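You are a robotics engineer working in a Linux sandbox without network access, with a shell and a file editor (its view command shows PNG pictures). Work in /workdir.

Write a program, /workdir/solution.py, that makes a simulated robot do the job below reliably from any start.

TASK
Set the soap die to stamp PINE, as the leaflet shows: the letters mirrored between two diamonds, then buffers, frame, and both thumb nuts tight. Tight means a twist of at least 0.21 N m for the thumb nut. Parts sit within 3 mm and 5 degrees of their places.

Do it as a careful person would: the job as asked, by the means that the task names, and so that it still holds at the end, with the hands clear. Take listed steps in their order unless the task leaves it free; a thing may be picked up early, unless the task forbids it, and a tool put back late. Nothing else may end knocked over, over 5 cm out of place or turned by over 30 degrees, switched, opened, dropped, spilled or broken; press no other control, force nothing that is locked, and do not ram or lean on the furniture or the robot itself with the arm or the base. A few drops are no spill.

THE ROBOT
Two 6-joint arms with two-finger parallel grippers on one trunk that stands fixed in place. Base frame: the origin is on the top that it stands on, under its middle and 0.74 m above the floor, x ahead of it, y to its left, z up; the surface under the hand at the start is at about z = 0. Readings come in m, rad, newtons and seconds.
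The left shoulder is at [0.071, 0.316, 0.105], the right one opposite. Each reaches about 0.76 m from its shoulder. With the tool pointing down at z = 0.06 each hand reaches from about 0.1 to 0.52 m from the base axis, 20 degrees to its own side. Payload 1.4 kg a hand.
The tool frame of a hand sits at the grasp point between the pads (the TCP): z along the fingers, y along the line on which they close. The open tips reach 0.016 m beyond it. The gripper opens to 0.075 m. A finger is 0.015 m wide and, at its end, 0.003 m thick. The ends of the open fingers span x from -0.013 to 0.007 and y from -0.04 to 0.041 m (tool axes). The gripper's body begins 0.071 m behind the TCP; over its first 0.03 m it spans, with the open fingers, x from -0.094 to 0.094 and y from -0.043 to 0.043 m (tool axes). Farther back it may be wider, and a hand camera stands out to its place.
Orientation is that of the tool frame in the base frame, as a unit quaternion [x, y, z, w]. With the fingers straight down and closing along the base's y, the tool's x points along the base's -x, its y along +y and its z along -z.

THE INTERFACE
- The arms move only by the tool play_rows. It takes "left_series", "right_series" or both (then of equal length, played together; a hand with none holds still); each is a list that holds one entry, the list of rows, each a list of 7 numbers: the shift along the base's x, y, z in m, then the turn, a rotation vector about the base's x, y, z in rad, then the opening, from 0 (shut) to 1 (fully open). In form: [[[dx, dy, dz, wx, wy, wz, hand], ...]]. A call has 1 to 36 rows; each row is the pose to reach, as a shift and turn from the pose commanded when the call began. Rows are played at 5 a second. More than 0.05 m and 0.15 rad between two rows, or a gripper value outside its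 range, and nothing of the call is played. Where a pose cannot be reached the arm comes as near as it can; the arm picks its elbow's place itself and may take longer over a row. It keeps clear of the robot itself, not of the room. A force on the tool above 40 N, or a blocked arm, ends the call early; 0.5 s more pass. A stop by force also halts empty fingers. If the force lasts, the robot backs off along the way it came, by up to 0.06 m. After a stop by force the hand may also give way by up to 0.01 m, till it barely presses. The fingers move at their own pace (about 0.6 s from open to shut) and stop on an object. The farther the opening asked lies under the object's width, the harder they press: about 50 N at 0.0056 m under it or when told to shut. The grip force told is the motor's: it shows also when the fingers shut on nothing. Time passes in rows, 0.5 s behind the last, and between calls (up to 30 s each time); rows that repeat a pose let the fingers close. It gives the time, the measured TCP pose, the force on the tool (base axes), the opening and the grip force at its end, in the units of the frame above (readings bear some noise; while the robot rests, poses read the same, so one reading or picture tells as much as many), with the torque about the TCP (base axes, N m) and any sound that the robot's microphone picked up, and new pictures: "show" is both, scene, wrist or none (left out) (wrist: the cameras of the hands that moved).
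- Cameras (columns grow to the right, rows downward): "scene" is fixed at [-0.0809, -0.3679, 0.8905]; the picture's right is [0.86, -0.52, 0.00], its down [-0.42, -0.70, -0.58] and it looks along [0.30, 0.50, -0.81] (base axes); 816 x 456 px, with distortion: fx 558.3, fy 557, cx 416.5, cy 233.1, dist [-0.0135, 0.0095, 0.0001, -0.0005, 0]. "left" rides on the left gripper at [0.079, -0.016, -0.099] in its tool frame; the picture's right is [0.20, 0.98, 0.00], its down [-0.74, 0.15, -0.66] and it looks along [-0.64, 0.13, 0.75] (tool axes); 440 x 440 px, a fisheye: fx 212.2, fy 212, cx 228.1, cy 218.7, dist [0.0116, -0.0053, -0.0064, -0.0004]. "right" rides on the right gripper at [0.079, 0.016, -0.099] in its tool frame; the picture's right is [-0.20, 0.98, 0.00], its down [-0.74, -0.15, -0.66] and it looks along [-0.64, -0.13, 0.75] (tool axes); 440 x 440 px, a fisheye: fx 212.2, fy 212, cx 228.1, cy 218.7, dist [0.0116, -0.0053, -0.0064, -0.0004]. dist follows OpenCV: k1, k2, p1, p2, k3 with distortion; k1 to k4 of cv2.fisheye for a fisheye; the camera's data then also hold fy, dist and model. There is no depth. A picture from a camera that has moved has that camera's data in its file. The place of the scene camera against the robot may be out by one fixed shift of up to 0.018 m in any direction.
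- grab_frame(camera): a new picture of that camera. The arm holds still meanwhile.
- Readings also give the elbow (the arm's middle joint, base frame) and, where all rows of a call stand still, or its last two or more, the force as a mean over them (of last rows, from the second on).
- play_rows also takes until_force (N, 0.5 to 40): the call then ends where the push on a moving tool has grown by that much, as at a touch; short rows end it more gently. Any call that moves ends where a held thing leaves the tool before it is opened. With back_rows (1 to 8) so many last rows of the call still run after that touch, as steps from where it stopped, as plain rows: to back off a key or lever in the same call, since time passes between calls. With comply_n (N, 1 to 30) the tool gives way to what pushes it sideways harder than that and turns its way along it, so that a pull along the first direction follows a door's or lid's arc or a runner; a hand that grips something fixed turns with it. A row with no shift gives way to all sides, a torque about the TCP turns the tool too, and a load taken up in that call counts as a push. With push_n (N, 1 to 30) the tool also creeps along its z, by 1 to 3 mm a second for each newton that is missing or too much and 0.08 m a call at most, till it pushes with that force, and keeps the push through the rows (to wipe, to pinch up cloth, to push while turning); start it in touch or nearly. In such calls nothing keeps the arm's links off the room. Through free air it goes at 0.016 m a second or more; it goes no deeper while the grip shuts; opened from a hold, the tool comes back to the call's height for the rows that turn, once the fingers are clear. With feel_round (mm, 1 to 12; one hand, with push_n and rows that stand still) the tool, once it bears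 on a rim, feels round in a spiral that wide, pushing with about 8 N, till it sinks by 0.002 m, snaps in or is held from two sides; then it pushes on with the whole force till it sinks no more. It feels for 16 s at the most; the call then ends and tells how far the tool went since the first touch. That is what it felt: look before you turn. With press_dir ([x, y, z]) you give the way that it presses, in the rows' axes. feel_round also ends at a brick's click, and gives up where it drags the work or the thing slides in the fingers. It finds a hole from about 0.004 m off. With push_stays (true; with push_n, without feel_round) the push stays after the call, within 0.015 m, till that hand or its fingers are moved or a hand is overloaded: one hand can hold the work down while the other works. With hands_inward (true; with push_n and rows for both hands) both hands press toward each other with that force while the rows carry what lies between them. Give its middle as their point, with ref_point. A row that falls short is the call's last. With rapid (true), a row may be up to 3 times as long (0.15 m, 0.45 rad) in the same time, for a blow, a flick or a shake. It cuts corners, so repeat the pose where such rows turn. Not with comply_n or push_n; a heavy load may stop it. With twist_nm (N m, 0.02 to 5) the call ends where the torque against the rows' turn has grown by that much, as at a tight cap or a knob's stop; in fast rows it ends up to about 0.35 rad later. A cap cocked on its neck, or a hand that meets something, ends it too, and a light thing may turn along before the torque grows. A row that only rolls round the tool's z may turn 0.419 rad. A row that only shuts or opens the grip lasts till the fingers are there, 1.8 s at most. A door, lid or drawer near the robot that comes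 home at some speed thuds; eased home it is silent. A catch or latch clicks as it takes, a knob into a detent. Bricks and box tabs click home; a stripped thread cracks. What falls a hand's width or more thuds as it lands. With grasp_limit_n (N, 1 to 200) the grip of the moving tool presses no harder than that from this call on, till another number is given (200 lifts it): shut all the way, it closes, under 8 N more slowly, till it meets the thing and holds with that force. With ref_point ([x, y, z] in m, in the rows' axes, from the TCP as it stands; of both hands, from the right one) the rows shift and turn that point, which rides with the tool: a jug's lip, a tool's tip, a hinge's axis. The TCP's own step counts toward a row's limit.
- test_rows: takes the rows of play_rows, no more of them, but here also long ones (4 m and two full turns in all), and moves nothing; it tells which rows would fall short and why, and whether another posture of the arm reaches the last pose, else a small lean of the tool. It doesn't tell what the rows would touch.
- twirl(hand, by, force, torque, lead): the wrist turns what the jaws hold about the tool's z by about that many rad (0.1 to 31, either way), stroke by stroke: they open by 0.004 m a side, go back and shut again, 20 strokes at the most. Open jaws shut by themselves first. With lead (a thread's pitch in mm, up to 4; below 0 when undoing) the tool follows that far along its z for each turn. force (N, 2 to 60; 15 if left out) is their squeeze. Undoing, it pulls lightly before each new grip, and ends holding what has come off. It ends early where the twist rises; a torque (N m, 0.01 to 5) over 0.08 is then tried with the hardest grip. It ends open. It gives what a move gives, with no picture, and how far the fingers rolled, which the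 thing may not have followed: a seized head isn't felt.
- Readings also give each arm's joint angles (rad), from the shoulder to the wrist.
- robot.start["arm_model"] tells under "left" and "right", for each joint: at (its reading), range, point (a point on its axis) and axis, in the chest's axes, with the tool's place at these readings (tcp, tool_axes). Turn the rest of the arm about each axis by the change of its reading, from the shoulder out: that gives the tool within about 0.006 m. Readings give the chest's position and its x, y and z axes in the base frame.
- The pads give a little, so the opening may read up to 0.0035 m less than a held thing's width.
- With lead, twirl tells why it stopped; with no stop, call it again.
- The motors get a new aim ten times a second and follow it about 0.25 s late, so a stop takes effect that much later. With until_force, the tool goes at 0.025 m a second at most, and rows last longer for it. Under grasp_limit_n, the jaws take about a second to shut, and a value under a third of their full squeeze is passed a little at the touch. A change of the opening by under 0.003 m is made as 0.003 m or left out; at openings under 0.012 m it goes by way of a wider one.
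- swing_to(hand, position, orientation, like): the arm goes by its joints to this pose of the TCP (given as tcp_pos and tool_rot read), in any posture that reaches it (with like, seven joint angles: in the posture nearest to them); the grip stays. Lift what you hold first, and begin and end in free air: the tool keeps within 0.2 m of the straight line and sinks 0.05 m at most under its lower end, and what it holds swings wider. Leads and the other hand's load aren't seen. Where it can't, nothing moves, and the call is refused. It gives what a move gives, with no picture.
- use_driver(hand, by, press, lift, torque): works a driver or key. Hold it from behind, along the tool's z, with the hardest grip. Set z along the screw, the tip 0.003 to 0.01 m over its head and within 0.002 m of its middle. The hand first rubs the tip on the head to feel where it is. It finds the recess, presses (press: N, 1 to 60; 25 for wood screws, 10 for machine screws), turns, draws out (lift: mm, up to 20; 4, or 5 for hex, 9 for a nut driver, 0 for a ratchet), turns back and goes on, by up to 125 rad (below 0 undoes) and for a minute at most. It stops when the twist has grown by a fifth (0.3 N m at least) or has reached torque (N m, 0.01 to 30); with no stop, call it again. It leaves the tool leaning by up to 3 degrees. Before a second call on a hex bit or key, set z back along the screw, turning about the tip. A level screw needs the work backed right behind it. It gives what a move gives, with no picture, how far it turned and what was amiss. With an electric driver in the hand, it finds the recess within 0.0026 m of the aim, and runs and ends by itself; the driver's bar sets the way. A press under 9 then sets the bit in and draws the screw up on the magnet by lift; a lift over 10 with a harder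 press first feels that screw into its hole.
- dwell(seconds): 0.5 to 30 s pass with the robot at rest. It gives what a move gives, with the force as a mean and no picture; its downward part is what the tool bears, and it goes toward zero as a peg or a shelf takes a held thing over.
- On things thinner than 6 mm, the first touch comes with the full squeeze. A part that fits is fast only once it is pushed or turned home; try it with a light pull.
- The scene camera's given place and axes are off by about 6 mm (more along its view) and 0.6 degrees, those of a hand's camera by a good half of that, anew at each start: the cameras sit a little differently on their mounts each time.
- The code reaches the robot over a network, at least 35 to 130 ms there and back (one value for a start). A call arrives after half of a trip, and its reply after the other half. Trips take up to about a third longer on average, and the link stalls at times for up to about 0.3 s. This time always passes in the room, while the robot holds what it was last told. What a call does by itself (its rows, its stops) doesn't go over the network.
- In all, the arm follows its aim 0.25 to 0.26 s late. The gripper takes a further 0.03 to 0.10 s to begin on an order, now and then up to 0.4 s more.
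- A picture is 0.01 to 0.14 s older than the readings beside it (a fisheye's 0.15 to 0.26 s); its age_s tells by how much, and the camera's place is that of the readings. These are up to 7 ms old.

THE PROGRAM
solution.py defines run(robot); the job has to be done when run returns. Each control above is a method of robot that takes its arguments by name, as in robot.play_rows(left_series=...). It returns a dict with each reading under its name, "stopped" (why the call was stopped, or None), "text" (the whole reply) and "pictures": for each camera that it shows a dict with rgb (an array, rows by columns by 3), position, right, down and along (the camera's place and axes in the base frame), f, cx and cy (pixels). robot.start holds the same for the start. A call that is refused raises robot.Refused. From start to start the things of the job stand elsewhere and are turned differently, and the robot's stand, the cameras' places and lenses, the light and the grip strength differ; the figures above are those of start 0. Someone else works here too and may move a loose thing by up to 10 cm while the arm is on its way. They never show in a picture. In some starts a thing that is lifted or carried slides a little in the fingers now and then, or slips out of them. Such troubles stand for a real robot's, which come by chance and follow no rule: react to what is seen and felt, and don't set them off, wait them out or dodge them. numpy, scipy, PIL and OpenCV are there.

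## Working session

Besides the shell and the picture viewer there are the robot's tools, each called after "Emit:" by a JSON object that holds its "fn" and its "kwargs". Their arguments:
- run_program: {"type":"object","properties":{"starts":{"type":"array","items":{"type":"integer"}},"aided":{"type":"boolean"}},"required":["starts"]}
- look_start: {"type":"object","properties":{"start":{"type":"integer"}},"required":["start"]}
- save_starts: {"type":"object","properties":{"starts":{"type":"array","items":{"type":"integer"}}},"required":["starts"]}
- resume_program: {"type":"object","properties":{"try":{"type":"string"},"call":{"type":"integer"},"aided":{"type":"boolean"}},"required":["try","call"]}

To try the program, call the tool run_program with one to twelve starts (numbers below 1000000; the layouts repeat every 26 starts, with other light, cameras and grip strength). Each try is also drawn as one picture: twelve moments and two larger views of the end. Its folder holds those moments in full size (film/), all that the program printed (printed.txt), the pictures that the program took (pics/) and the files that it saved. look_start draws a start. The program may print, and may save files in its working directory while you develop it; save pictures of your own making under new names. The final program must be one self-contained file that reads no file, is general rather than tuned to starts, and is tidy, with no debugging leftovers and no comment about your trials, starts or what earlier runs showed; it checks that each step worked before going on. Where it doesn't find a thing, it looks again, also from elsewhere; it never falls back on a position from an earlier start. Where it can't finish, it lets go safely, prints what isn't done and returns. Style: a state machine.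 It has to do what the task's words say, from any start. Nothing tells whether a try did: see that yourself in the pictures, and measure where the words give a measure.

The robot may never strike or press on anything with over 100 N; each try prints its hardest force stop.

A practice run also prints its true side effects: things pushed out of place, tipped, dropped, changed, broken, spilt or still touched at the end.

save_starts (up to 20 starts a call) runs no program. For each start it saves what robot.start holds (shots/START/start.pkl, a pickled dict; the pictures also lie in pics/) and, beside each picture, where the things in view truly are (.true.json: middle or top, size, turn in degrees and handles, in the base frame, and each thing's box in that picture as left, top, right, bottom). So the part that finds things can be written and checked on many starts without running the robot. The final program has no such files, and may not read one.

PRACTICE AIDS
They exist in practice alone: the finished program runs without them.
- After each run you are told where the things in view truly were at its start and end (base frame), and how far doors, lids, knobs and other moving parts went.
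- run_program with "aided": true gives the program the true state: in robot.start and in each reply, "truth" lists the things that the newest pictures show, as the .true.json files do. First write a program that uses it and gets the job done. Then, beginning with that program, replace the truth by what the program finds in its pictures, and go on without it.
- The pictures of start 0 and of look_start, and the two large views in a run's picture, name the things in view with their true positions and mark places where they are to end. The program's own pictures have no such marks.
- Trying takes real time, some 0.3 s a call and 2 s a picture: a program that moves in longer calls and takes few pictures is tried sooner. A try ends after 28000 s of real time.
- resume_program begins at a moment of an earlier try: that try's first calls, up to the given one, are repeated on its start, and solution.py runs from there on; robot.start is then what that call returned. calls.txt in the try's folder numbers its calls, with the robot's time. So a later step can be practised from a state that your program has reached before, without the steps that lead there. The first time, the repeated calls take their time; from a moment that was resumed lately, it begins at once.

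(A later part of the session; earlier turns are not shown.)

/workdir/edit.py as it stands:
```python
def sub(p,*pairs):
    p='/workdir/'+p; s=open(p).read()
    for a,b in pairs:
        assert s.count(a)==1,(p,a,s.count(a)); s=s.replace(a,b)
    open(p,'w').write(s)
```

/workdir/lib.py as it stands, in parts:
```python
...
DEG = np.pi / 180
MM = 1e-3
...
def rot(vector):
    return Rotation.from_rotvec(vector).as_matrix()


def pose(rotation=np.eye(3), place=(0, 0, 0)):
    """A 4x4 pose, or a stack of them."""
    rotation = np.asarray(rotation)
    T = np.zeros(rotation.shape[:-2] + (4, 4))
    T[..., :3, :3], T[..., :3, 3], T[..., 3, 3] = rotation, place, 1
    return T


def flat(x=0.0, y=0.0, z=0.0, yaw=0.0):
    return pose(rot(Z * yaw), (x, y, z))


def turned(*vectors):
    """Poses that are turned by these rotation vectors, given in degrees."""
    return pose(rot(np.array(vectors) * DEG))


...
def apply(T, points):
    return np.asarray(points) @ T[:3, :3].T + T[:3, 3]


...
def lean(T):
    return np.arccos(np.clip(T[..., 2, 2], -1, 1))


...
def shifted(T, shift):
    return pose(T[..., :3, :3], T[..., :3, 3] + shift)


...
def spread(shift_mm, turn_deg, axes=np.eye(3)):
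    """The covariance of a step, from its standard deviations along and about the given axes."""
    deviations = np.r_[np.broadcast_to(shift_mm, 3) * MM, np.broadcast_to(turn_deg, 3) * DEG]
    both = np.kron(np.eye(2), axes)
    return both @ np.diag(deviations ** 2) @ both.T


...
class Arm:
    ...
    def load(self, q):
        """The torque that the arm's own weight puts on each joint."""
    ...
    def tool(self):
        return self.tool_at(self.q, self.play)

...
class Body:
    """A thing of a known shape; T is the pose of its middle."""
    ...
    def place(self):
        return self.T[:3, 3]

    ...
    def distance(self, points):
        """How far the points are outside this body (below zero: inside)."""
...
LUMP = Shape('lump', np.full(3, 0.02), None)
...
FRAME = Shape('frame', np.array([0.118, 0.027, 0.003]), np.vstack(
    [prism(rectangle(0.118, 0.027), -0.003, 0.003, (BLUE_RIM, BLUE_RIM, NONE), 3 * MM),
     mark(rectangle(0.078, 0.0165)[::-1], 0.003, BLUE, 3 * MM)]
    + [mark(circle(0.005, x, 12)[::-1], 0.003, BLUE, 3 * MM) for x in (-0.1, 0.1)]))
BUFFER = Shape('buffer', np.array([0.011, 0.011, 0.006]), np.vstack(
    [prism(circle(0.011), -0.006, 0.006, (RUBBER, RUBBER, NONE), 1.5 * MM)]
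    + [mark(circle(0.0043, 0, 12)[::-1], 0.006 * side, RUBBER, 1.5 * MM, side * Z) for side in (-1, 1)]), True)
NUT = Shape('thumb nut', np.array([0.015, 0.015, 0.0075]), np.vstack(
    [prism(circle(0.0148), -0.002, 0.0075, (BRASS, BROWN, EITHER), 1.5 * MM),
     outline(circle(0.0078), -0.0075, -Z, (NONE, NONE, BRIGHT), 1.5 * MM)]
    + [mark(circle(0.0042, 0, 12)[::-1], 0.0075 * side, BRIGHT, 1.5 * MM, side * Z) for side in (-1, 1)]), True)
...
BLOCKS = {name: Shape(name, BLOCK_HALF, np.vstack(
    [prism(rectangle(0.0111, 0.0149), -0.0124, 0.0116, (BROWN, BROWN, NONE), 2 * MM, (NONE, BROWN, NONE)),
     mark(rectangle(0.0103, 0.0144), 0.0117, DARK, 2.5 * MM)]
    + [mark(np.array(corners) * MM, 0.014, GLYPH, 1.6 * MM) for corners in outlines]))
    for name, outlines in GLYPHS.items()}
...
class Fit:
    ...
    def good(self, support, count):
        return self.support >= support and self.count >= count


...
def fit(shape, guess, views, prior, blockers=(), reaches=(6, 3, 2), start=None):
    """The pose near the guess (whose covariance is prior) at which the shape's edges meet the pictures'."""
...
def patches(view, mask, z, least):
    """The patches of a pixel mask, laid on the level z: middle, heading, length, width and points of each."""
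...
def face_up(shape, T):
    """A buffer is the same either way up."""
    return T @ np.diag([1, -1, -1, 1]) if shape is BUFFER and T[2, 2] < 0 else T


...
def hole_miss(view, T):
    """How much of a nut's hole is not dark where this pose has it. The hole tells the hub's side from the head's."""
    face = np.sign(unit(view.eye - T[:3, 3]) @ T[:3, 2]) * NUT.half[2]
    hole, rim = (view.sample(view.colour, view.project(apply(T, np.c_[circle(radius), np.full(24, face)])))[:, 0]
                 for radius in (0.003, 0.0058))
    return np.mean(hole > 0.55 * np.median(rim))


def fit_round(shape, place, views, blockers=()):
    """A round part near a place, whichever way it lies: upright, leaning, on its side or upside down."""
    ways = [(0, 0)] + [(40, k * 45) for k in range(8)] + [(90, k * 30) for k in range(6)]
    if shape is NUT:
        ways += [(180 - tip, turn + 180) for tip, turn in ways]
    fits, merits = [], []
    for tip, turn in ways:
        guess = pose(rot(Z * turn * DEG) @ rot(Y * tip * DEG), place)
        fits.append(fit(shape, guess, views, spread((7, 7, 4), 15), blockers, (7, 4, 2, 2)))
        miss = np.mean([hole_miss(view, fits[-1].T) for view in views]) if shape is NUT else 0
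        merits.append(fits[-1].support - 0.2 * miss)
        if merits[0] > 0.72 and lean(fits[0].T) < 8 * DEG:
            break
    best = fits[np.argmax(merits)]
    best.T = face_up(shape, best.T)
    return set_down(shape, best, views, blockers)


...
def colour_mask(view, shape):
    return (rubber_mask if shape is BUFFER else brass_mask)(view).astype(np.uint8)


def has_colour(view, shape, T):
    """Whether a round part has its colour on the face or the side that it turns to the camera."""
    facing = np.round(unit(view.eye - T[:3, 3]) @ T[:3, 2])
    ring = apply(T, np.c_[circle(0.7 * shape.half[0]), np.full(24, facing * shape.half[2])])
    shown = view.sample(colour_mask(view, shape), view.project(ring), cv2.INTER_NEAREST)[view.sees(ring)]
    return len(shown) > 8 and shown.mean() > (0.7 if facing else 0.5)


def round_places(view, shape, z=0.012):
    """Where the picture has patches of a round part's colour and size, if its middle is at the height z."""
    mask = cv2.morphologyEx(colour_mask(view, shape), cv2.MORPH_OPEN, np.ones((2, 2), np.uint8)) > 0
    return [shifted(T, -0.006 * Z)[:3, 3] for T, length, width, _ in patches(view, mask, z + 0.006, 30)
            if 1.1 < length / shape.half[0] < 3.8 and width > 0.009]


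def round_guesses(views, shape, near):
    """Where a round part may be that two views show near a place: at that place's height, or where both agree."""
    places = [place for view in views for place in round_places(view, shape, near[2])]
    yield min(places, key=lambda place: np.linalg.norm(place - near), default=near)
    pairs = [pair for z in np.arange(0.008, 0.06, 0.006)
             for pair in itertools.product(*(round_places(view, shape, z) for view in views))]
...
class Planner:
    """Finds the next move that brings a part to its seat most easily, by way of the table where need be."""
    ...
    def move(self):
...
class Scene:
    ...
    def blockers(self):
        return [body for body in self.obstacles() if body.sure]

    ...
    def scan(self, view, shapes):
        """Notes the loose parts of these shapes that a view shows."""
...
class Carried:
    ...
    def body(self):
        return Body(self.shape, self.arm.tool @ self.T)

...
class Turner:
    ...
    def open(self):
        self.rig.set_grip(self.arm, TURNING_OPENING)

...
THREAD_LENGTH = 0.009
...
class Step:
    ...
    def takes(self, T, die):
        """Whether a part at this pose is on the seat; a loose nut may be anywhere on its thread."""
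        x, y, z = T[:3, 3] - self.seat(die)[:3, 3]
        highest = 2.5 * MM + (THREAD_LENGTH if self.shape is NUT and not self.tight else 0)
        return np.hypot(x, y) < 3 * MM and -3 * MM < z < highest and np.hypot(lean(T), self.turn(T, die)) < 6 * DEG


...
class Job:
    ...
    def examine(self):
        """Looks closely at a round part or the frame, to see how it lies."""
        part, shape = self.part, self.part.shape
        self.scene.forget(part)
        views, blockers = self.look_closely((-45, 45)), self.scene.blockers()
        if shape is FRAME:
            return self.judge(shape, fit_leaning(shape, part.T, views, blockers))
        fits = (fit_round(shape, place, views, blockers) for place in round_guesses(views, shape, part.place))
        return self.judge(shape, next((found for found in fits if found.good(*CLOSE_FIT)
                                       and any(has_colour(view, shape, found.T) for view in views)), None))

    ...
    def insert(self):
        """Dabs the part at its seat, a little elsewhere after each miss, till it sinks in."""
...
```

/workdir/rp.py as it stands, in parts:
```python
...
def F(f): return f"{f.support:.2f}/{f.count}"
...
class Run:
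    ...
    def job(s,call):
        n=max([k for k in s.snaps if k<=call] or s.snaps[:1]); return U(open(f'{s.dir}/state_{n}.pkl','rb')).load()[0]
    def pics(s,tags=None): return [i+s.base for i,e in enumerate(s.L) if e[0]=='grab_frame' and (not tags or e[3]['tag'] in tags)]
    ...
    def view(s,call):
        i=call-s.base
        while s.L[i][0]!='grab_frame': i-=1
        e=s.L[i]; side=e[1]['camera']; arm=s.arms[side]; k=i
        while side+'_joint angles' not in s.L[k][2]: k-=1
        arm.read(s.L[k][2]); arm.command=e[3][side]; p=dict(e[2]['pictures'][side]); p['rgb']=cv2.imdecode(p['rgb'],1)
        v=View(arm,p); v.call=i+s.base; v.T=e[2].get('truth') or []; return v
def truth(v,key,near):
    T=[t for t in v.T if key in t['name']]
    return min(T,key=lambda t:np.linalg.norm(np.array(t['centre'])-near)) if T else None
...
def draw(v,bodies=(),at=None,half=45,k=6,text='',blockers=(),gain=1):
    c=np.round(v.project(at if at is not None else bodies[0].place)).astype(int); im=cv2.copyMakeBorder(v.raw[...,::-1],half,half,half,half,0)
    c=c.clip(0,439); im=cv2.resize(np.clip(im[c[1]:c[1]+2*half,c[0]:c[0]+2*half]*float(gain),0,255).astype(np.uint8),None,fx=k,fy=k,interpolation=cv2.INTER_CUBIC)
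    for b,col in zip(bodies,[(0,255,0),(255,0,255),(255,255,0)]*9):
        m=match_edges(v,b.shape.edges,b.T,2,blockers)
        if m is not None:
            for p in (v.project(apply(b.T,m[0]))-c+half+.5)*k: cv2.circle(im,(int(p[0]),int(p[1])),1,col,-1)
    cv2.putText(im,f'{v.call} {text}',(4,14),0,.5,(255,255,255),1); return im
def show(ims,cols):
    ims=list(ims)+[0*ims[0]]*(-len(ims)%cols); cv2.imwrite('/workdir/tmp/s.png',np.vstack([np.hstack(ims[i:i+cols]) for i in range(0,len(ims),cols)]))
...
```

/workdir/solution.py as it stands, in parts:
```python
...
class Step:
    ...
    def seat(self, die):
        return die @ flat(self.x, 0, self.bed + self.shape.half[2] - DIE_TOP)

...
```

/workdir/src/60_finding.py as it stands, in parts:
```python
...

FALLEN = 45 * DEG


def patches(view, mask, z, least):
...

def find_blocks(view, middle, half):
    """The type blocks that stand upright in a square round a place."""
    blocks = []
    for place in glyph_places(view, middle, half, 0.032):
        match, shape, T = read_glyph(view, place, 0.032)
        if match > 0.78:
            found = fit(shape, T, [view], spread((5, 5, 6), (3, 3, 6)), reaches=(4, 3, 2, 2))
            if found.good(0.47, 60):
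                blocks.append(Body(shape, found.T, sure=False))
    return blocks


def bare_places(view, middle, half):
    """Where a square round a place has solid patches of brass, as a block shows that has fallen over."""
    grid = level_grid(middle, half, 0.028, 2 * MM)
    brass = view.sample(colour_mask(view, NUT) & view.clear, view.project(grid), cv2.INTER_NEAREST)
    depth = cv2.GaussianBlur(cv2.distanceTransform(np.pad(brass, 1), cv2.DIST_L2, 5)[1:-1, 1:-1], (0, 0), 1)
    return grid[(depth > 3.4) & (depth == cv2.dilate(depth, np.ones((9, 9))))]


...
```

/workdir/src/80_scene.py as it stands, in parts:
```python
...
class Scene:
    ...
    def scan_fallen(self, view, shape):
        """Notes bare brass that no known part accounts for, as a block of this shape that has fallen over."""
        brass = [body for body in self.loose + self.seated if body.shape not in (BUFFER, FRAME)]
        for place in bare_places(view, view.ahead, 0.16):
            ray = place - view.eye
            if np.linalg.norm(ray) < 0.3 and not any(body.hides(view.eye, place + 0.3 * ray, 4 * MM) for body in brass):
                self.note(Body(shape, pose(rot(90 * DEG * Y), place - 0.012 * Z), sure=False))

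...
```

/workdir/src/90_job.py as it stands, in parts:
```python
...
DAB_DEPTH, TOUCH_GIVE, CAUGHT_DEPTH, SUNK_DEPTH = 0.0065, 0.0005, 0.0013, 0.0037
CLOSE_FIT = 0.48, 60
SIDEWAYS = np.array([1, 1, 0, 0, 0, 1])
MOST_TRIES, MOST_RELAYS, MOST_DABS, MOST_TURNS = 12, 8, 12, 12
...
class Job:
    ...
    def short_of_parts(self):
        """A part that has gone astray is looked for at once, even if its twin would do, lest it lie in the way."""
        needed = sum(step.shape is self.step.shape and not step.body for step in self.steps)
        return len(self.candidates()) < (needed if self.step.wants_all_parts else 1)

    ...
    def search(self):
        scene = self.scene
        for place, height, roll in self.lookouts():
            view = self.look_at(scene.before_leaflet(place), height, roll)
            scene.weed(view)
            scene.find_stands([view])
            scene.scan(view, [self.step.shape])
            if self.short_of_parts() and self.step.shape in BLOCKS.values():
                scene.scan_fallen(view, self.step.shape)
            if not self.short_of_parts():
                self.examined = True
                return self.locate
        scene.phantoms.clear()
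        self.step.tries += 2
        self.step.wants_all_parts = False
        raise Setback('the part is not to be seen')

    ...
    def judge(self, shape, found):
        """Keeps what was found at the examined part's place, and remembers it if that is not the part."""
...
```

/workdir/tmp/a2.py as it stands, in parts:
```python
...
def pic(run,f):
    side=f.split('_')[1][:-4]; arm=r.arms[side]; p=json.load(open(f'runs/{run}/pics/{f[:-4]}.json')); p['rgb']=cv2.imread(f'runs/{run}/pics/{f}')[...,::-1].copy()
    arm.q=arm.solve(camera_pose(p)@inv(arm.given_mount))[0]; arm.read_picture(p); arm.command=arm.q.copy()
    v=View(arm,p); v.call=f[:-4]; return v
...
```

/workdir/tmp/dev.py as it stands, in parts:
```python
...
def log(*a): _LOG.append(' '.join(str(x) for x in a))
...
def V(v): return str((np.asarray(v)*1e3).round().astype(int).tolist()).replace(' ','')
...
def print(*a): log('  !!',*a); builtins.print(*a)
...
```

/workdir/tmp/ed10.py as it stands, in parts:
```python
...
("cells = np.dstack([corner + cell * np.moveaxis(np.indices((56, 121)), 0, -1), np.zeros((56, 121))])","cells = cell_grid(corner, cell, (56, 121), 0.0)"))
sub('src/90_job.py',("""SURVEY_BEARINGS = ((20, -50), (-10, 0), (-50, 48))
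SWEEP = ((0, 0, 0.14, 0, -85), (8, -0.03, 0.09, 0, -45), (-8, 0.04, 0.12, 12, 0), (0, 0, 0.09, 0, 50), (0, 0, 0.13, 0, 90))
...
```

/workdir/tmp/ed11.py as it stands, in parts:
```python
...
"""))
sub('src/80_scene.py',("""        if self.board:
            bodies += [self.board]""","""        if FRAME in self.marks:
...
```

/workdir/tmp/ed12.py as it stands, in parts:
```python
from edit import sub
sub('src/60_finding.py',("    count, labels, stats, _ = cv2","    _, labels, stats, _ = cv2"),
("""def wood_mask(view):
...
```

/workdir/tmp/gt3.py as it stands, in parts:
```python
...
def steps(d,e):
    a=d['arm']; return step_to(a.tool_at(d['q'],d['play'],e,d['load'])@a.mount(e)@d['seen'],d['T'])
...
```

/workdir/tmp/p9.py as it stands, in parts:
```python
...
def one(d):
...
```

View /workdir/tmp/s.png

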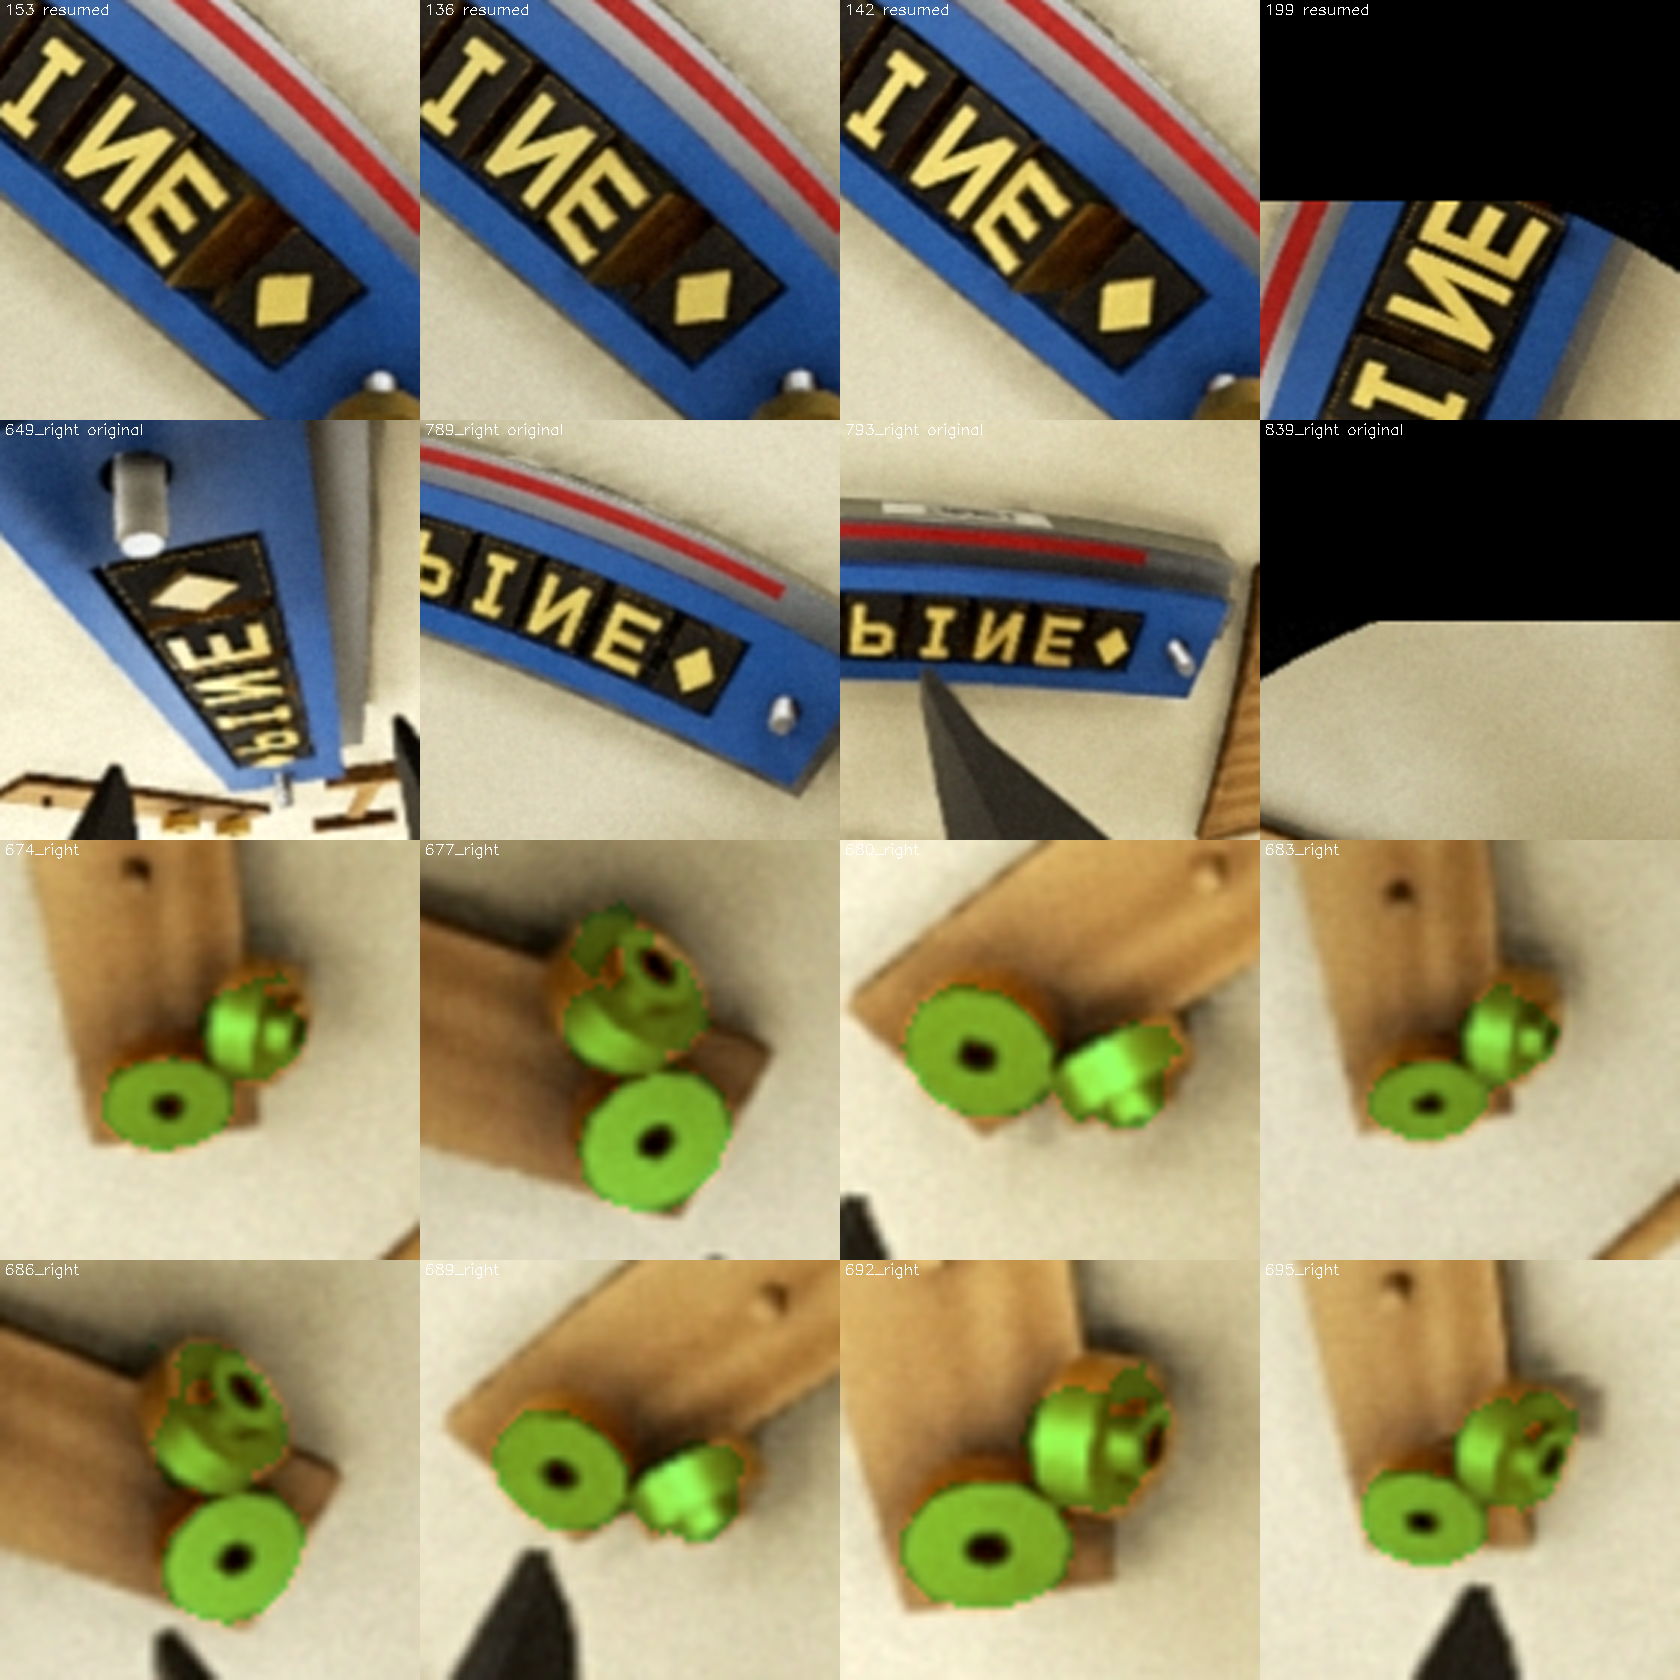

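```bash
cd /workdir && cp lib.py tmp/lib_032.py && cat > tmp/a3.py <<'EOF'
# collects the examinations of round parts with truth
from rp import *
import pickle,multiprocessing as mp
def work(name):
    try: r=Run(name)
    except Exception as e: return []
    out=[]; pics=r.pics(('examine',))
    k=0
    while k+1<len(pics):
        a,b=pics[k],pics[k+1]; k+=2
        if b-a>8: k-=1; continue
        try: vs=[r.view(a),r.view(b)]; j=r.job(a)
        except Exception as e: continue
        mid=np.mean([v.tool[:3,3]+v.tool[:3,2]*(v.tool[2,3]-.02)/-v.tool[2,2] for v in vs],0)
        for key,shape in(('nut',NUT),('buffer',BUFFER)):
            t=truth(vs[1],key,mid) or truth(vs[0],key,mid)
            if t and np.linalg.norm((np.array(t['centre'])-mid)[:2])<.03:
                out.append((name,a,b,key,t['centre'],t['tilt']))
    return out
if __name__=='__main__':
    names=[f.split('/')[-2] for f in sorted(glob.glob('/workdir/runs/*/log.pkl')) if f.split('/')[-2]>='025']
    with mp.Pool(8) as p: res=sum(p.map(work,names),[])
    pickle.dump(res,open('tmp/exams.pkl','wb'))
    import collections; print(collections.Counter((k,min(t//30,5)*30) for _,_,_,k,_,t in res))
EOF
nproc; time ./py tmp/a3.py
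python3 - <<'EOF'
from edit import sub
sub('src/60_finding.py',
('''    ways = [(0, 0)] + [(40, k * 45) for k in range(8)] + [(90, k * 30) for k in range(6)]
    if shape is NUT:
        ways += [(180 - tip, turn + 180) for tip, turn in ways]
    fits, merits = [], []
    for tip, turn in ways:
        guess = pose(rot(Z * turn * DEG) @ rot(Y * tip * DEG), place)
        fits.append(fit(shape, guess, views, spread((7, 7, 4), 15), blockers, (7, 4, 2, 2)))
        miss = np.mean([hole_miss(view, fits[-1].T) for view in views]) if shape is NUT else 0
        merits.append(fits[-1].support - 0.2 * miss)
        if merits[0] > 0.72 and lean(fits[0].T) < 8 * DEG:
            break
    best = fits[np.argmax(merits)]
    best.T = face_up(shape, best.T)
''','''    def merit(found):
        return found.support - (0.2 * np.mean([hole_miss(view, found.T) for view in views]) if shape is NUT else 0)

    def fits(ways):
        sides = turned(0 * Z, 180 * Y) if shape is NUT else turned(0 * Z)
        return [fit(shape, flat(*place, turn * DEG) @ pose(rot(Y * tip * DEG)) @ side, views, spread((7, 7, 4), 15),
                    blockers, (7, 4, 2, 2)) for tip, turn in ways for side in sides]

    best = max(fits([(0, 0)]), key=merit)
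    if merit(best) < 0.72 or np.sin(lean(best.T)) > np.sin(8 * DEG):
        tipped = [(40, k * 45) for k in range(8)] + [(90, k * 30) for k in range(6)]
        best = max([best] + fits(tipped), key=merit)
    best.T = face_up(shape, best.T)
'''),
('''    """Where the picture has patches of a round part's colour and size, if its middle is at the height z."""
    mask = cv2.morphologyEx(colour_mask(view, shape), cv2.MORPH_OPEN, np.ones((2, 2), np.uint8)) > 0
    return [shifted(T, -0.006 * Z)[:3, 3] for T, length, width, _ in patches(view, mask, z + 0.006, 30)
            if 1.1 < length / shape.half[0] < 3.8 and width > 0.009]
''','''    """Where the picture has patches of a round part's colour and size, if its middle is at the height z.
    A long patch may be two parts that touch."""
    mask = cv2.morphologyEx(colour_mask(view, shape), cv2.MORPH_OPEN, np.ones((2, 2), np.uint8)) > 0
    radius, places = shape.half[0], []
    for T, length, width, _ in patches(view, mask, z + 0.006, 30):
        if 1.1 < length / radius < 3.8 and width > 0.009:
            places.append(apply(T, -0.006 * Z))
        if 3 < length / radius < 6 and width > 1.4 * radius:
            places += [apply(T, end * (length / 2 - radius) * X - 0.006 * Z) for end in (-1, 1)]
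    return places
'''))
sub('src/90_job.py',
('''        fits = (fit_round(shape, place, views, blockers) for place in round_guesses(views, shape, part.place))
''','''        fits = (fit_round(shape, place, views, blockers) for place in round_guesses(views, shape, part.place)
                if all(body.distance(place) > 0 for body in blockers if body.shape is shape))
'''),
('''        highest = 2.5 * MM + (THREAD_LENGTH if self.shape is NUT and not self.tight else 0)
        return np.hypot(x, y) < 3 * MM and -3 * MM < z < highest and np.hypot(lean(T), self.turn(T, die)) < 6 * DEG
''','''        low, high = (0, THREAD_LENGTH + 2.5 * MM) if self.shape is NUT and not self.tight else (-3 * MM, 2.5 * MM)
        return np.hypot(x, y) < 3 * MM and low < z < high and np.hypot(lean(T), self.turn(T, die)) < 6 * DEG
'''))
EOF
python3 build.py; cat src/10_geometry.py | sed -n 15,105p
cat > tmp/a4.py <<'EOF'
# scores fit_round on the collected examinations
import sys
from rp import *
import pickle,multiprocessing as mp,importlib.util,itertools
sp=importlib.util.spec_from_file_location('old','/workdir/tmp/lib_032.py'); old=importlib.util.module_from_spec(sp); sys.modules['old']=old; sp.loader.exec_module(old)
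def exam(L,shape,vs,near,bl):
    fits=(L.fit_round(shape,p,vs,bl) for p in L.round_guesses(vs,shape,near))
    return next((f for f in fits if f.good(.48,60) and any(L.has_colour(v,shape,f.T) for v in vs)),None)
def setup(r,a,b,key,c):
    vs=[r.view(a),r.view(b)]; sc=r.job(a).scene
    bl=[x for x in sc.blockers() if not(x.shape.round and x.shape.name in('thumb nut','buffer') and np.linalg.norm(x.place-c)<.025) and (x in sc.seated or x not in sc.loose) and x.place[2]>-.5]
    return vs,bl
def work(items):
    r=Run(items[0][0]); out=[]
    for name,a,b,key,c,tilt in items:
        c=np.array(c); vs,bl=setup(r,a,b,key,c); res=[]
        near=c+np.random.default_rng(a).normal(0,.003,3)
        for L in (old,lib):
            f=exam(L,L.NUT if key=='nut' else L.BUFFER,vs,near,bl)
            t=tilt if key=='nut' else min(tilt,180-tilt)
            res.append((round(lean(f.T)/DEG-t),((f.T[:3,3]-c)*1e3).round().astype(int).tolist(),F(f)) if f else None)
        out.append((name,a,b,key,(c*1e3).astype(int).tolist(),tilt,res))
    return out
def bad(x): return x is None or abs(x[0])>14 or np.linalg.norm(x[1])>7
if __name__=='__main__':
    E=[e for e in pickle.load(open('tmp/exams.pkl','rb')) if e[3] in sys.argv[1:]]
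    with mp.Pool(8) as p: res=sum(p.map(work,[list(g) for _,g in itertools.groupby(E,lambda e:e[0])],1),[])
    pickle.dump(res,open('tmp/exam_res.pkl','wb'))
    print(len(res),'bad old/new',[sum(bad(e[-1][k]) for e in res) for k in(0,1)])
    for e in res:
        if any(map(bad,e[-1])): print(*e[:2],*e[3:-1],*e[-1])
EOF
time ./py tmp/a4.py nut buffer
```

```text
2
Counter({('nut', 0): 125, ('buffer', 0): 101, ('nut', 150): 70, ('nut', 90): 53, ('buffer', 90): 8, ('nut', 30): 5, ('buffer', 150): 5, ('buffer', 30): 4})

import cv2
import numpy as np
from scipy.spatial.transform import Rotation

DEG = np.pi / 180
MM = 1e-3
X, Y, Z = np.eye(3)


# ---------------------------------------------------------------- geometry

def unit(v):
    return v / (np.linalg.norm(v, axis=-1, keepdims=True) + 1e-12)


def rot(vector):
    return Rotation.from_rotvec(vector).as_matrix()


def pose(rotation=np.eye(3), place=(0, 0, 0)):
    """A 4x4 pose, or a stack of them."""
    rotation = np.asarray(rotation)
    T = np.zeros(rotation.shape[:-2] + (4, 4))
    T[..., :3, :3], T[..., :3, 3], T[..., 3, 3] = rotation, place, 1
    return T


def flat(x=0.0, y=0.0, z=0.0, yaw=0.0):
    return pose(rot(Z * yaw), (x, y, z))


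def turned(*vectors):
    """Poses that are turned by these rotation vectors, given in degrees."""
    return pose(rot(np.array(vectors) * DEG))


def inv(T):
    back = np.swapaxes(T[..., :3, :3], -1, -2)
    return pose(back, -(back @ T[..., :3, 3:])[..., 0])


def apply(T, points):
    return np.asarray(points) @ T[:3, :3].T + T[:3, 3]


def heading(T):
    return np.arctan2(T[1, 0], T[0, 0])


def wrap(angle, period=2 * np.pi):
    return (angle + period / 2) % period - period / 2


def lean(T):
    return np.arccos(np.clip(T[..., 2, 2], -1, 1))


def moved(T, step):
    """T shifted by step[:3] and turned about its own origin by step[3:], in base axes."""
    step = np.asarray(step, float)
    return pose(rot(step[..., 3:]) @ T[..., :3, :3], T[..., :3, 3] + step[..., :3])


def shifted(T, shift):
    return pose(T[..., :3, :3], T[..., :3, 3] + shift)


def step_to(A, B):
    """The step for which moved(A, step) is B."""
    turn = Rotation.from_matrix(B[..., :3, :3] @ np.swapaxes(A[..., :3, :3], -1, -2)).as_rotvec()
    return np.concatenate([B[..., :3, 3] - A[..., :3, 3], turn], -1)


def upright(T, z):
    """T laid level at the height z, with its heading kept."""
    return flat(T[0, 3], T[1, 3], z, heading(T))


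def spread(shift_mm, turn_deg, axes=np.eye(3)):
    """The covariance of a step, from its standard deviations along and about the given axes."""
    deviations = np.r_[np.broadcast_to(shift_mm, 3) * MM, np.broadcast_to(turn_deg, 3) * DEG]
    both = np.kron(np.eye(2), axes)
    return both @ np.diag(deviations ** 2) @ both.T


def lever(offset):
    """The matrix that carries a small step over to a point at this offset."""
    M = np.eye(6)
    M[:3, 3:] = np.cross(np.eye(3), offset).T
    return M
371 bad old/new [np.int64(37), np.int64(37)]
029_start44 460 buffer [320, -49, 26] 0 None None
031_start52 264 buffer [319, 250, 26] 0 None None
031_start57 268 buffer [320, 350, 26] 0 None None
031_start66 531 nut [199, -125, 15] 90 (0, [2, 8, -2], '0.59/146') (0, [2, 8, -2], '0.59/146')
031_start74 245 nut [320, -215, 27] 90 None None
031_start74 316 nut [320, -215, 27] 90 None None
031_start74 393 nut [320, -215, 27] 90 None None
031_start74 594 nut [320, -215, 27] 90 None None
031_start74 644 nut [320, -215, 27] 90 None None
031_start74 800 nut [320, -215, 27] 90 None None
031_start74 909 nut [320, -215, 27] 90 None None
031_start74 1033 nut [320, -215, 27] 90 None None
031_start74 1154 nut [320, -215, 27] 90 None None
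031_start74 1272 nut [320, -215, 27] 90 None None
031_start74 1443 nut [320, -215, 27] 90 None None
031_start74 1552 nut [320, -215, 27] 90 None None
031_start74 1620 nut [320, -215, 27] 90 None None
031_start74 1626 buffer [320, -150, 26] 0 None None
031_start74 1667 nut [320, -215, 27] 90 None None
031_start76 630 nut [323, 82, 28] 100 None None
031_start76 630 buffer [319, 50, 26] 0 None None
031_start76 653 nut [323, 82, 28] 100 None None
031_start76 668 nut [323, 82, 28] 100 None None
031_start76 914 buffer [319, 250, 26] 0 None None
031_start76 1234 buffer [319, 50, 26] 0 None None
031_start76 1249 nut [323, 82, 28] 100 None None
031_start76 1278 nut [323, 82, 28] 100 None None
031_start76 1420 nut [323, 82, 28] 100 None None
031_start76 1420 buffer [319, 50, 26] 0 None None
031_start76 1545 nut [323, 82, 28] 100 None None
031_start76 1545 buffer [319, 50, 26] 0 None None
031_start76 1681 buffer [319, 50, 26] 0 None None
031_start76 2311 nut [323, 81, 27] 90 None None
031_start76 2390 buffer [321, 250, 26] 0 None None
031_start76 2446 nut [323, 81, 27] 90 None None
031_start76 2446 buffer [320, 50, 26] 0 None None
034_start122 309 buffer [319, -250, 26] 0 None None
real	0m9.407s
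user	0m11.904s
sys	0m4.533s

real	1m59.522s
user	3m52.380s
sys	0m3.317s
```

```bash
cd /workdir && cat > tmp/a5.py <<'EOF'
import sys; sys.path.insert(0,'tmp')
from a4 import *
def work2(items):
    r=Run(items[0][0]); out=[]
    for name,a,b,key,c,tilt in items:
        c=np.array(c); vs,bl=setup(r,a,b,key,c)
        for dz in (-4,4,8):
            res=[]
            for L in (old,lib):
                f=exam(L,L.NUT,vs,c+dz*MM*Z,bl)
                res.append((round(lean(f.T)/DEG-tilt),((f.T[:3,3]-c)*1e3).round().astype(int).tolist(),F(f)) if f else None)
            out.append((name,a,b,dz,(c*1e3).astype(int).tolist(),tilt,res))
    return out
if __name__=='__main__':
    E=[e for e in pickle.load(open('tmp/exams.pkl','rb')) if e[3]=='nut' and (e[5]>150 or e[5]<30)]
    E=[e for k,e in enumerate(E) if e[0]>'034' or k%(2 if e[5]>150 else 4)==0]
    with mp.Pool(2) as p: res=sum(p.map(work2,[list(g) for _,g in itertools.groupby(E,lambda e:e[0])],1),[])
    print(len(res),'bad old/new',[sum(bad(e[-1][k]) for e in res) for k in(0,1)])
    for e in res:
        if any(map(bad,e[-1])): print(*e[:2],*e[3:-1],*e[-1])
EOF
cat > tmp/a6.py <<'EOF'
import sys; sys.path.insert(0,'tmp')
from a2 import *
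sc=r.job(70).scene; ims=[]; N=np.array([.543,-.378,.016]); V=lambda p:(p*1e3).round().astype(int).tolist()
for f in '674 677 680 683 686 689 692 695'.split():
    sc.loose=[]; v=pic('032_start118',f+'_right.png'); sc.scan(v,[NUT]); print(f,[(V(b.place),round(lean(b.T)/DEG)) for b in sc.loose])
    ims.append(draw(v,sc.loose,at=N,half=35,k=6))
sc.loose=[]; vs=[pic('032_start118',f+'_right.png') for f in('677','680')]; bl=sc.blockers()
for near in ([.548,-.392,.016],[.54,-.366,.014]):
    for p in round_guesses(vs,NUT,np.array(near)):
        f=fit_round(NUT,p,vs,bl); print(V(p),V(f.T[:3,3]),round(lean(f.T)/DEG),F(f),[has_colour(v,NUT,f.T) for v in vs])
    ims+=[draw(v,[Body(NUT,f.T)],at=N,half=35,k=6) for v in vs]; bl=bl+[Body(NUT,f.T)]
show(ims,4)
EOF
./py tmp/a6.py && time ./py tmp/a5.py
```

```text
674 [([549, -392, 15], 0), ([541, -365, 10], 32)]
677 [([550, -394, 16], 0)]
680 [([549, -391, 15], 0)]
683 [([557, -395, 8], 0)]
686 [([550, -394, 16], 0)]
689 [([555, -390, 8], 0)]
692 [([550, -393, 16], 0)]
695 [([556, -396, 8], 0)]
[550, -389, 16] [548, -392, 19] 1 0.69/186 [np.True_, np.True_]
[544, -391, 26] [547, -391, 20] 2 0.70/184 [np.True_, np.True_]
[541, -367, 14] [539, -364, 20] 118 0.55/198 [np.False_, np.True_]
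[545, -364, 8] [541, -365, 15] 124 0.49/170 [np.False_, np.True_]
201 bad old/new [np.int64(1), np.int64(1)]
027_start55 1392 8 [320, -350, 46] 180 (-157, [-1, 2, 2], '0.49/182') (-157, [-1, 2, 2], '0.49/182')
real	1m18.895s
user	2m29.239s
sys	0m2.350s
```

View /workdir/tmp/s.png

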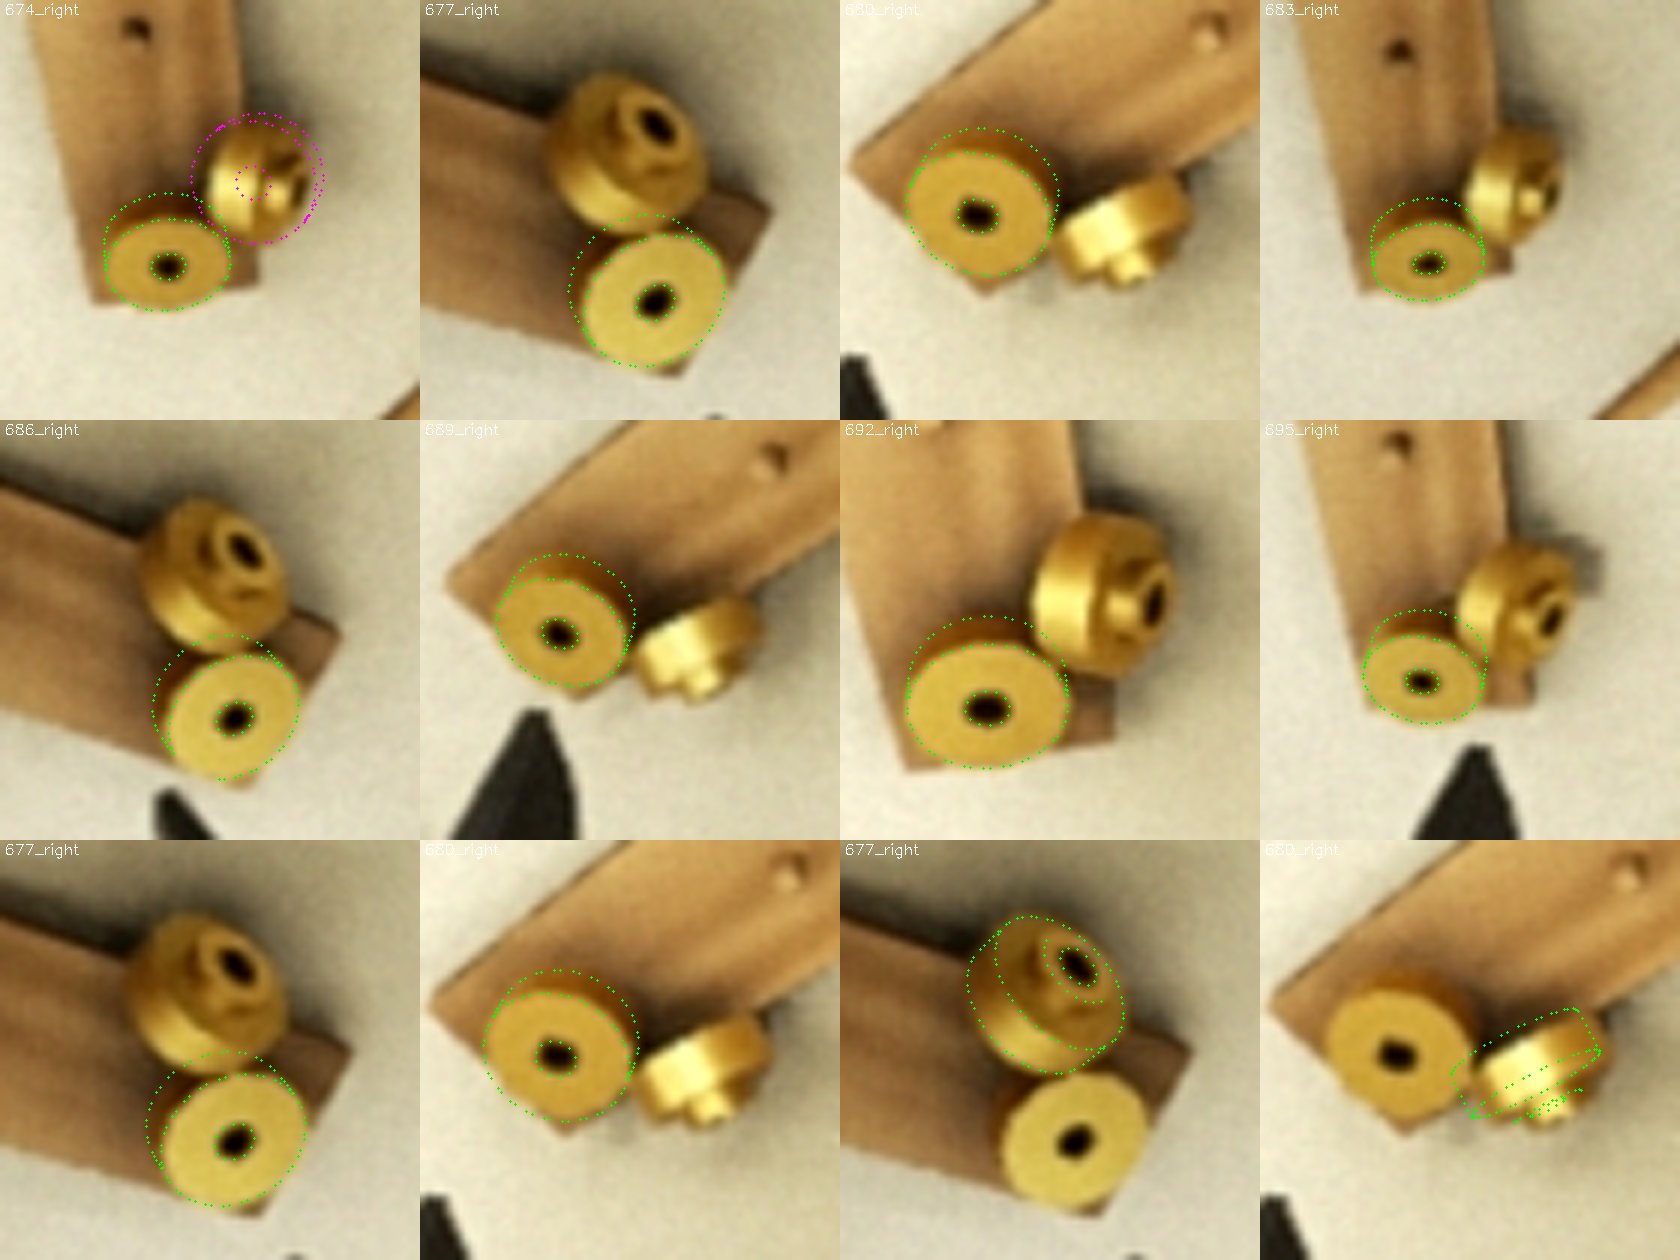

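```bash
cd /workdir && python3 - <<'EOF'
from edit import sub
sub('src/90_job.py',
('''            if self.short_of_parts() and self.step.shape in BLOCKS.values():
''','''            if self.short_of_parts() and self.step.shape not in (BUFFER, FRAME):
'''))
sub('src/80_scene.py',
('''accounts for, as a block of this shape that has fallen over.''','''accounts for, as a part of this shape that has fallen over.'''))
sub('src/60_finding.py',
('''as a block shows that has fallen over.''','''as a block or a nut shows that has fallen over.'''))
EOF
python3 build.py; cat > tmp/a7.py <<'EOF'
import sys; sys.path.insert(0,'tmp')
from a2 import *
import a4,time
V=lambda p:(p*1e3).round().astype(int).tolist()
j=r.job(70); sc=j.scene
for f in '674 677 680 683 686 689 692 695'.split():
    sc.loose=[]; v=pic('032_start118',f+'_right.png'); sc.scan(v,[NUT]); n=len(sc.loose); sc.scan_fallen(v,NUT); print(f,n,[(V(b.place),round(lean(b.T)/DEG)) for b in sc.loose])
sc.loose=[]; vs=[pic('032_start118',f+'_right.png') for f in('677','680')]
A=Body(NUT,flat(.548,-.392,.0155)); T=fit_round(NUT,np.array([.541,-.367,.014]),vs,sc.blockers()+[A]).T; B=Body(NUT,shifted(T,-.003*Z))
for loose,part in(([A,B],A),([A,B],B),([B],B)):
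    sc.loose=loose; m=Planner(sc,part,j.steps[9]).move()
    print(len(loose),round(lean(part.T)/DEG),m and (m.arm.side,round(m.cost,1),m.final,m.width,V(m.goal[:3,3]),round(lean(m.goal)/DEG)))
    if not m: l=Body(LUMP,flat(*part.place,0)); sc.loose=[b for b in loose if b is not part]; m=Planner(sc,l,j.steps[9]).move(); print('  lump',m and round(m.cost,1))
r2=Run('034_start122'); ps=r2.pics(('examine',)); print(ps)
for (a,b),near in(((82,85),(.249,-.515,.014)),((127,130),(.250,-.567,.011)),((309,312),(.32,-.25,.052)),((309,312),(.32,-.25,.049))):
    near=np.array(near); vs=[r2.view(a),r2.view(b)]; s2=r2.job(a).scene; s2.loose=[]
    for L in(a4.old,lib):
        f=a4.exam(L,L.NUT,vs,near,s2.blockers()); print(a,f and (V(f.T[:3,3]),round(lean(f.T)/DEG),F(f)))
EOF
./py tmp/a7.py
```

```text
674 2 [([549, -392, 15], 0), ([541, -365, 10], 32)]
677 1 [([550, -394, 16], 0)]
680 1 [([549, -391, 15], 0), ([532, -369, 16], 90)]
683 1 [([557, -395, 8], 0)]
686 1 [([550, -394, 16], 0)]
689 1 [([555, -390, 8], 0), ([531, -369, 16], 90)]
692 1 [([550, -393, 16], 0)]
695 1 [([556, -396, 8], 0)]
2 0 ('right', np.float64(4.8), False, np.float64(0.03), [200, -80, 10], 0)
2 118 ('right', np.float64(16.8), False, np.float64(0.03), [160, -100, 18], 90)
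1 118 ('right', np.float64(16.5), False, np.float64(0.03), [160, -100, 18], 90)
[69, 72, 75, 78, 82, 85, 88, 91, 99, 102, 105, 108, 111, 114, 117, 120, 127, 130, 309, 312]
82 ([250, -569, 8], 178, '0.91/206')
82 ([250, -569, 8], 178, '0.90/207')
127 ([250, -569, 3], 1, '0.82/182')
127 ([250, -569, 8], 179, '0.90/206')
309 ([320, -250, 47], 177, '0.70/171')
309 ([320, -250, 47], 177, '0.70/171')
309 ([320, -250, 47], 176, '0.72/170')
309 ([320, -250, 47], 176, '0.72/170')
```

```bash
cd /workdir && python3 - <<'EOF'
from edit import sub
sub('src/90_job.py',
('''        fits = (fit_round(shape, place, views, blockers) for place in round_guesses(views, shape, part.place)
                if all(body.distance(place) > 0 for body in blockers if body.shape is shape))
        return self.judge(shape, next((found for found in fits if found.good(*CLOSE_FIT)
                                       and any(has_colour(view, shape, found.T) for view in views)), None))
''','''        return self.judge(shape, find_round(shape, part.place, views, blockers))
'''),
('''CLOSE_FIT = 0.48, 60
''',''))
sub('src/60_finding.py',
('''FALLEN = 45 * DEG
''','''FALLEN = 45 * DEG
CLOSE_FIT = 0.48, 60
'''),
('''def find_blocks(view, middle, half):
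''','''def find_round(shape, near, views, blockers):
    """The round part that two close views show near a place, unless it is a known one."""
    fits = [fit_round(shape, place, views, blockers) for place in round_guesses(views, shape, near)
            if all(body.distance(place) > 0 for body in blockers if body.shape is shape)]
    fits = [found for found in fits
            if found.good(*CLOSE_FIT) and any(has_colour(view, shape, found.T) for view in views)]
    same = [found for found in fits if np.linalg.norm(found.T[:3, 3] - fits[0].T[:3, 3]) < 0.015]
    return max(same, key=lambda found: found.support, default=None)


def find_blocks(view, middle, half):
'''))
sub('tmp/a4.py',("def exam(L,shape,vs,near,bl):\n","def exam(L,shape,vs,near,bl):\n    if L is lib: return L.find_round(shape,near,vs,bl)\n"))
sub('tmp/a5.py',("(-4,4,8)","(0,9)"),("(e[5]>150 or e[5]<30)]","not(e[0] in('031_start74','031_start76') and 80<e[5]<110)]"))
EOF
python3 build.py && time ./py tmp/a5.py && time ./py tmp/a4.py buffer | grep -v "None None"; python3 build.py final && python3 -m py_compile solution.py && awk 'length>120' solution.py | wc -l && python3 -m pyflakes solution.py
```

```text
156 bad old/new [np.int64(4), np.int64(0)]
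027_start52 967 9 [286, -125, 8] 180 (-166, [1, 0, -6], '0.50/184') (-1, [1, 1, -2], '0.71/206')
027_start55 1392 9 [320, -350, 46] 180 (-156, [-1, 2, 2], '0.48/182') (-1, [0, -1, 0], '0.83/162')
027_start77 1194 9 [335, 202, 8] 180 (-158, [0, 1, -4], '0.61/178') (-1, [0, 0, -1], '0.71/206')
029_start35 603 9 [216, -126, 18] 31 (-15, [-1, 2, 1], '0.65/180') (-3, [0, 0, 1], '0.71/176')
118 bad old/new [np.int64(13), np.int64(13)]
0
real	1m44.066s
user	3m12.906s
sys	0m2.942s

real	0m22.724s
user	0m39.442s
sys	0m2.182s
python3.13: No module named pyflakes
```

```bash
cd /workdir && cp solution.py tmp/solution_036.py
grep -c "pickle\|open(" solution.py; grep -n "open(" solution.py
```

```text
5
1794:    def open(self):
2287:        turner.open()
2350:        turner.open()
2361:        turner.open()
2369:                turner.open()
```

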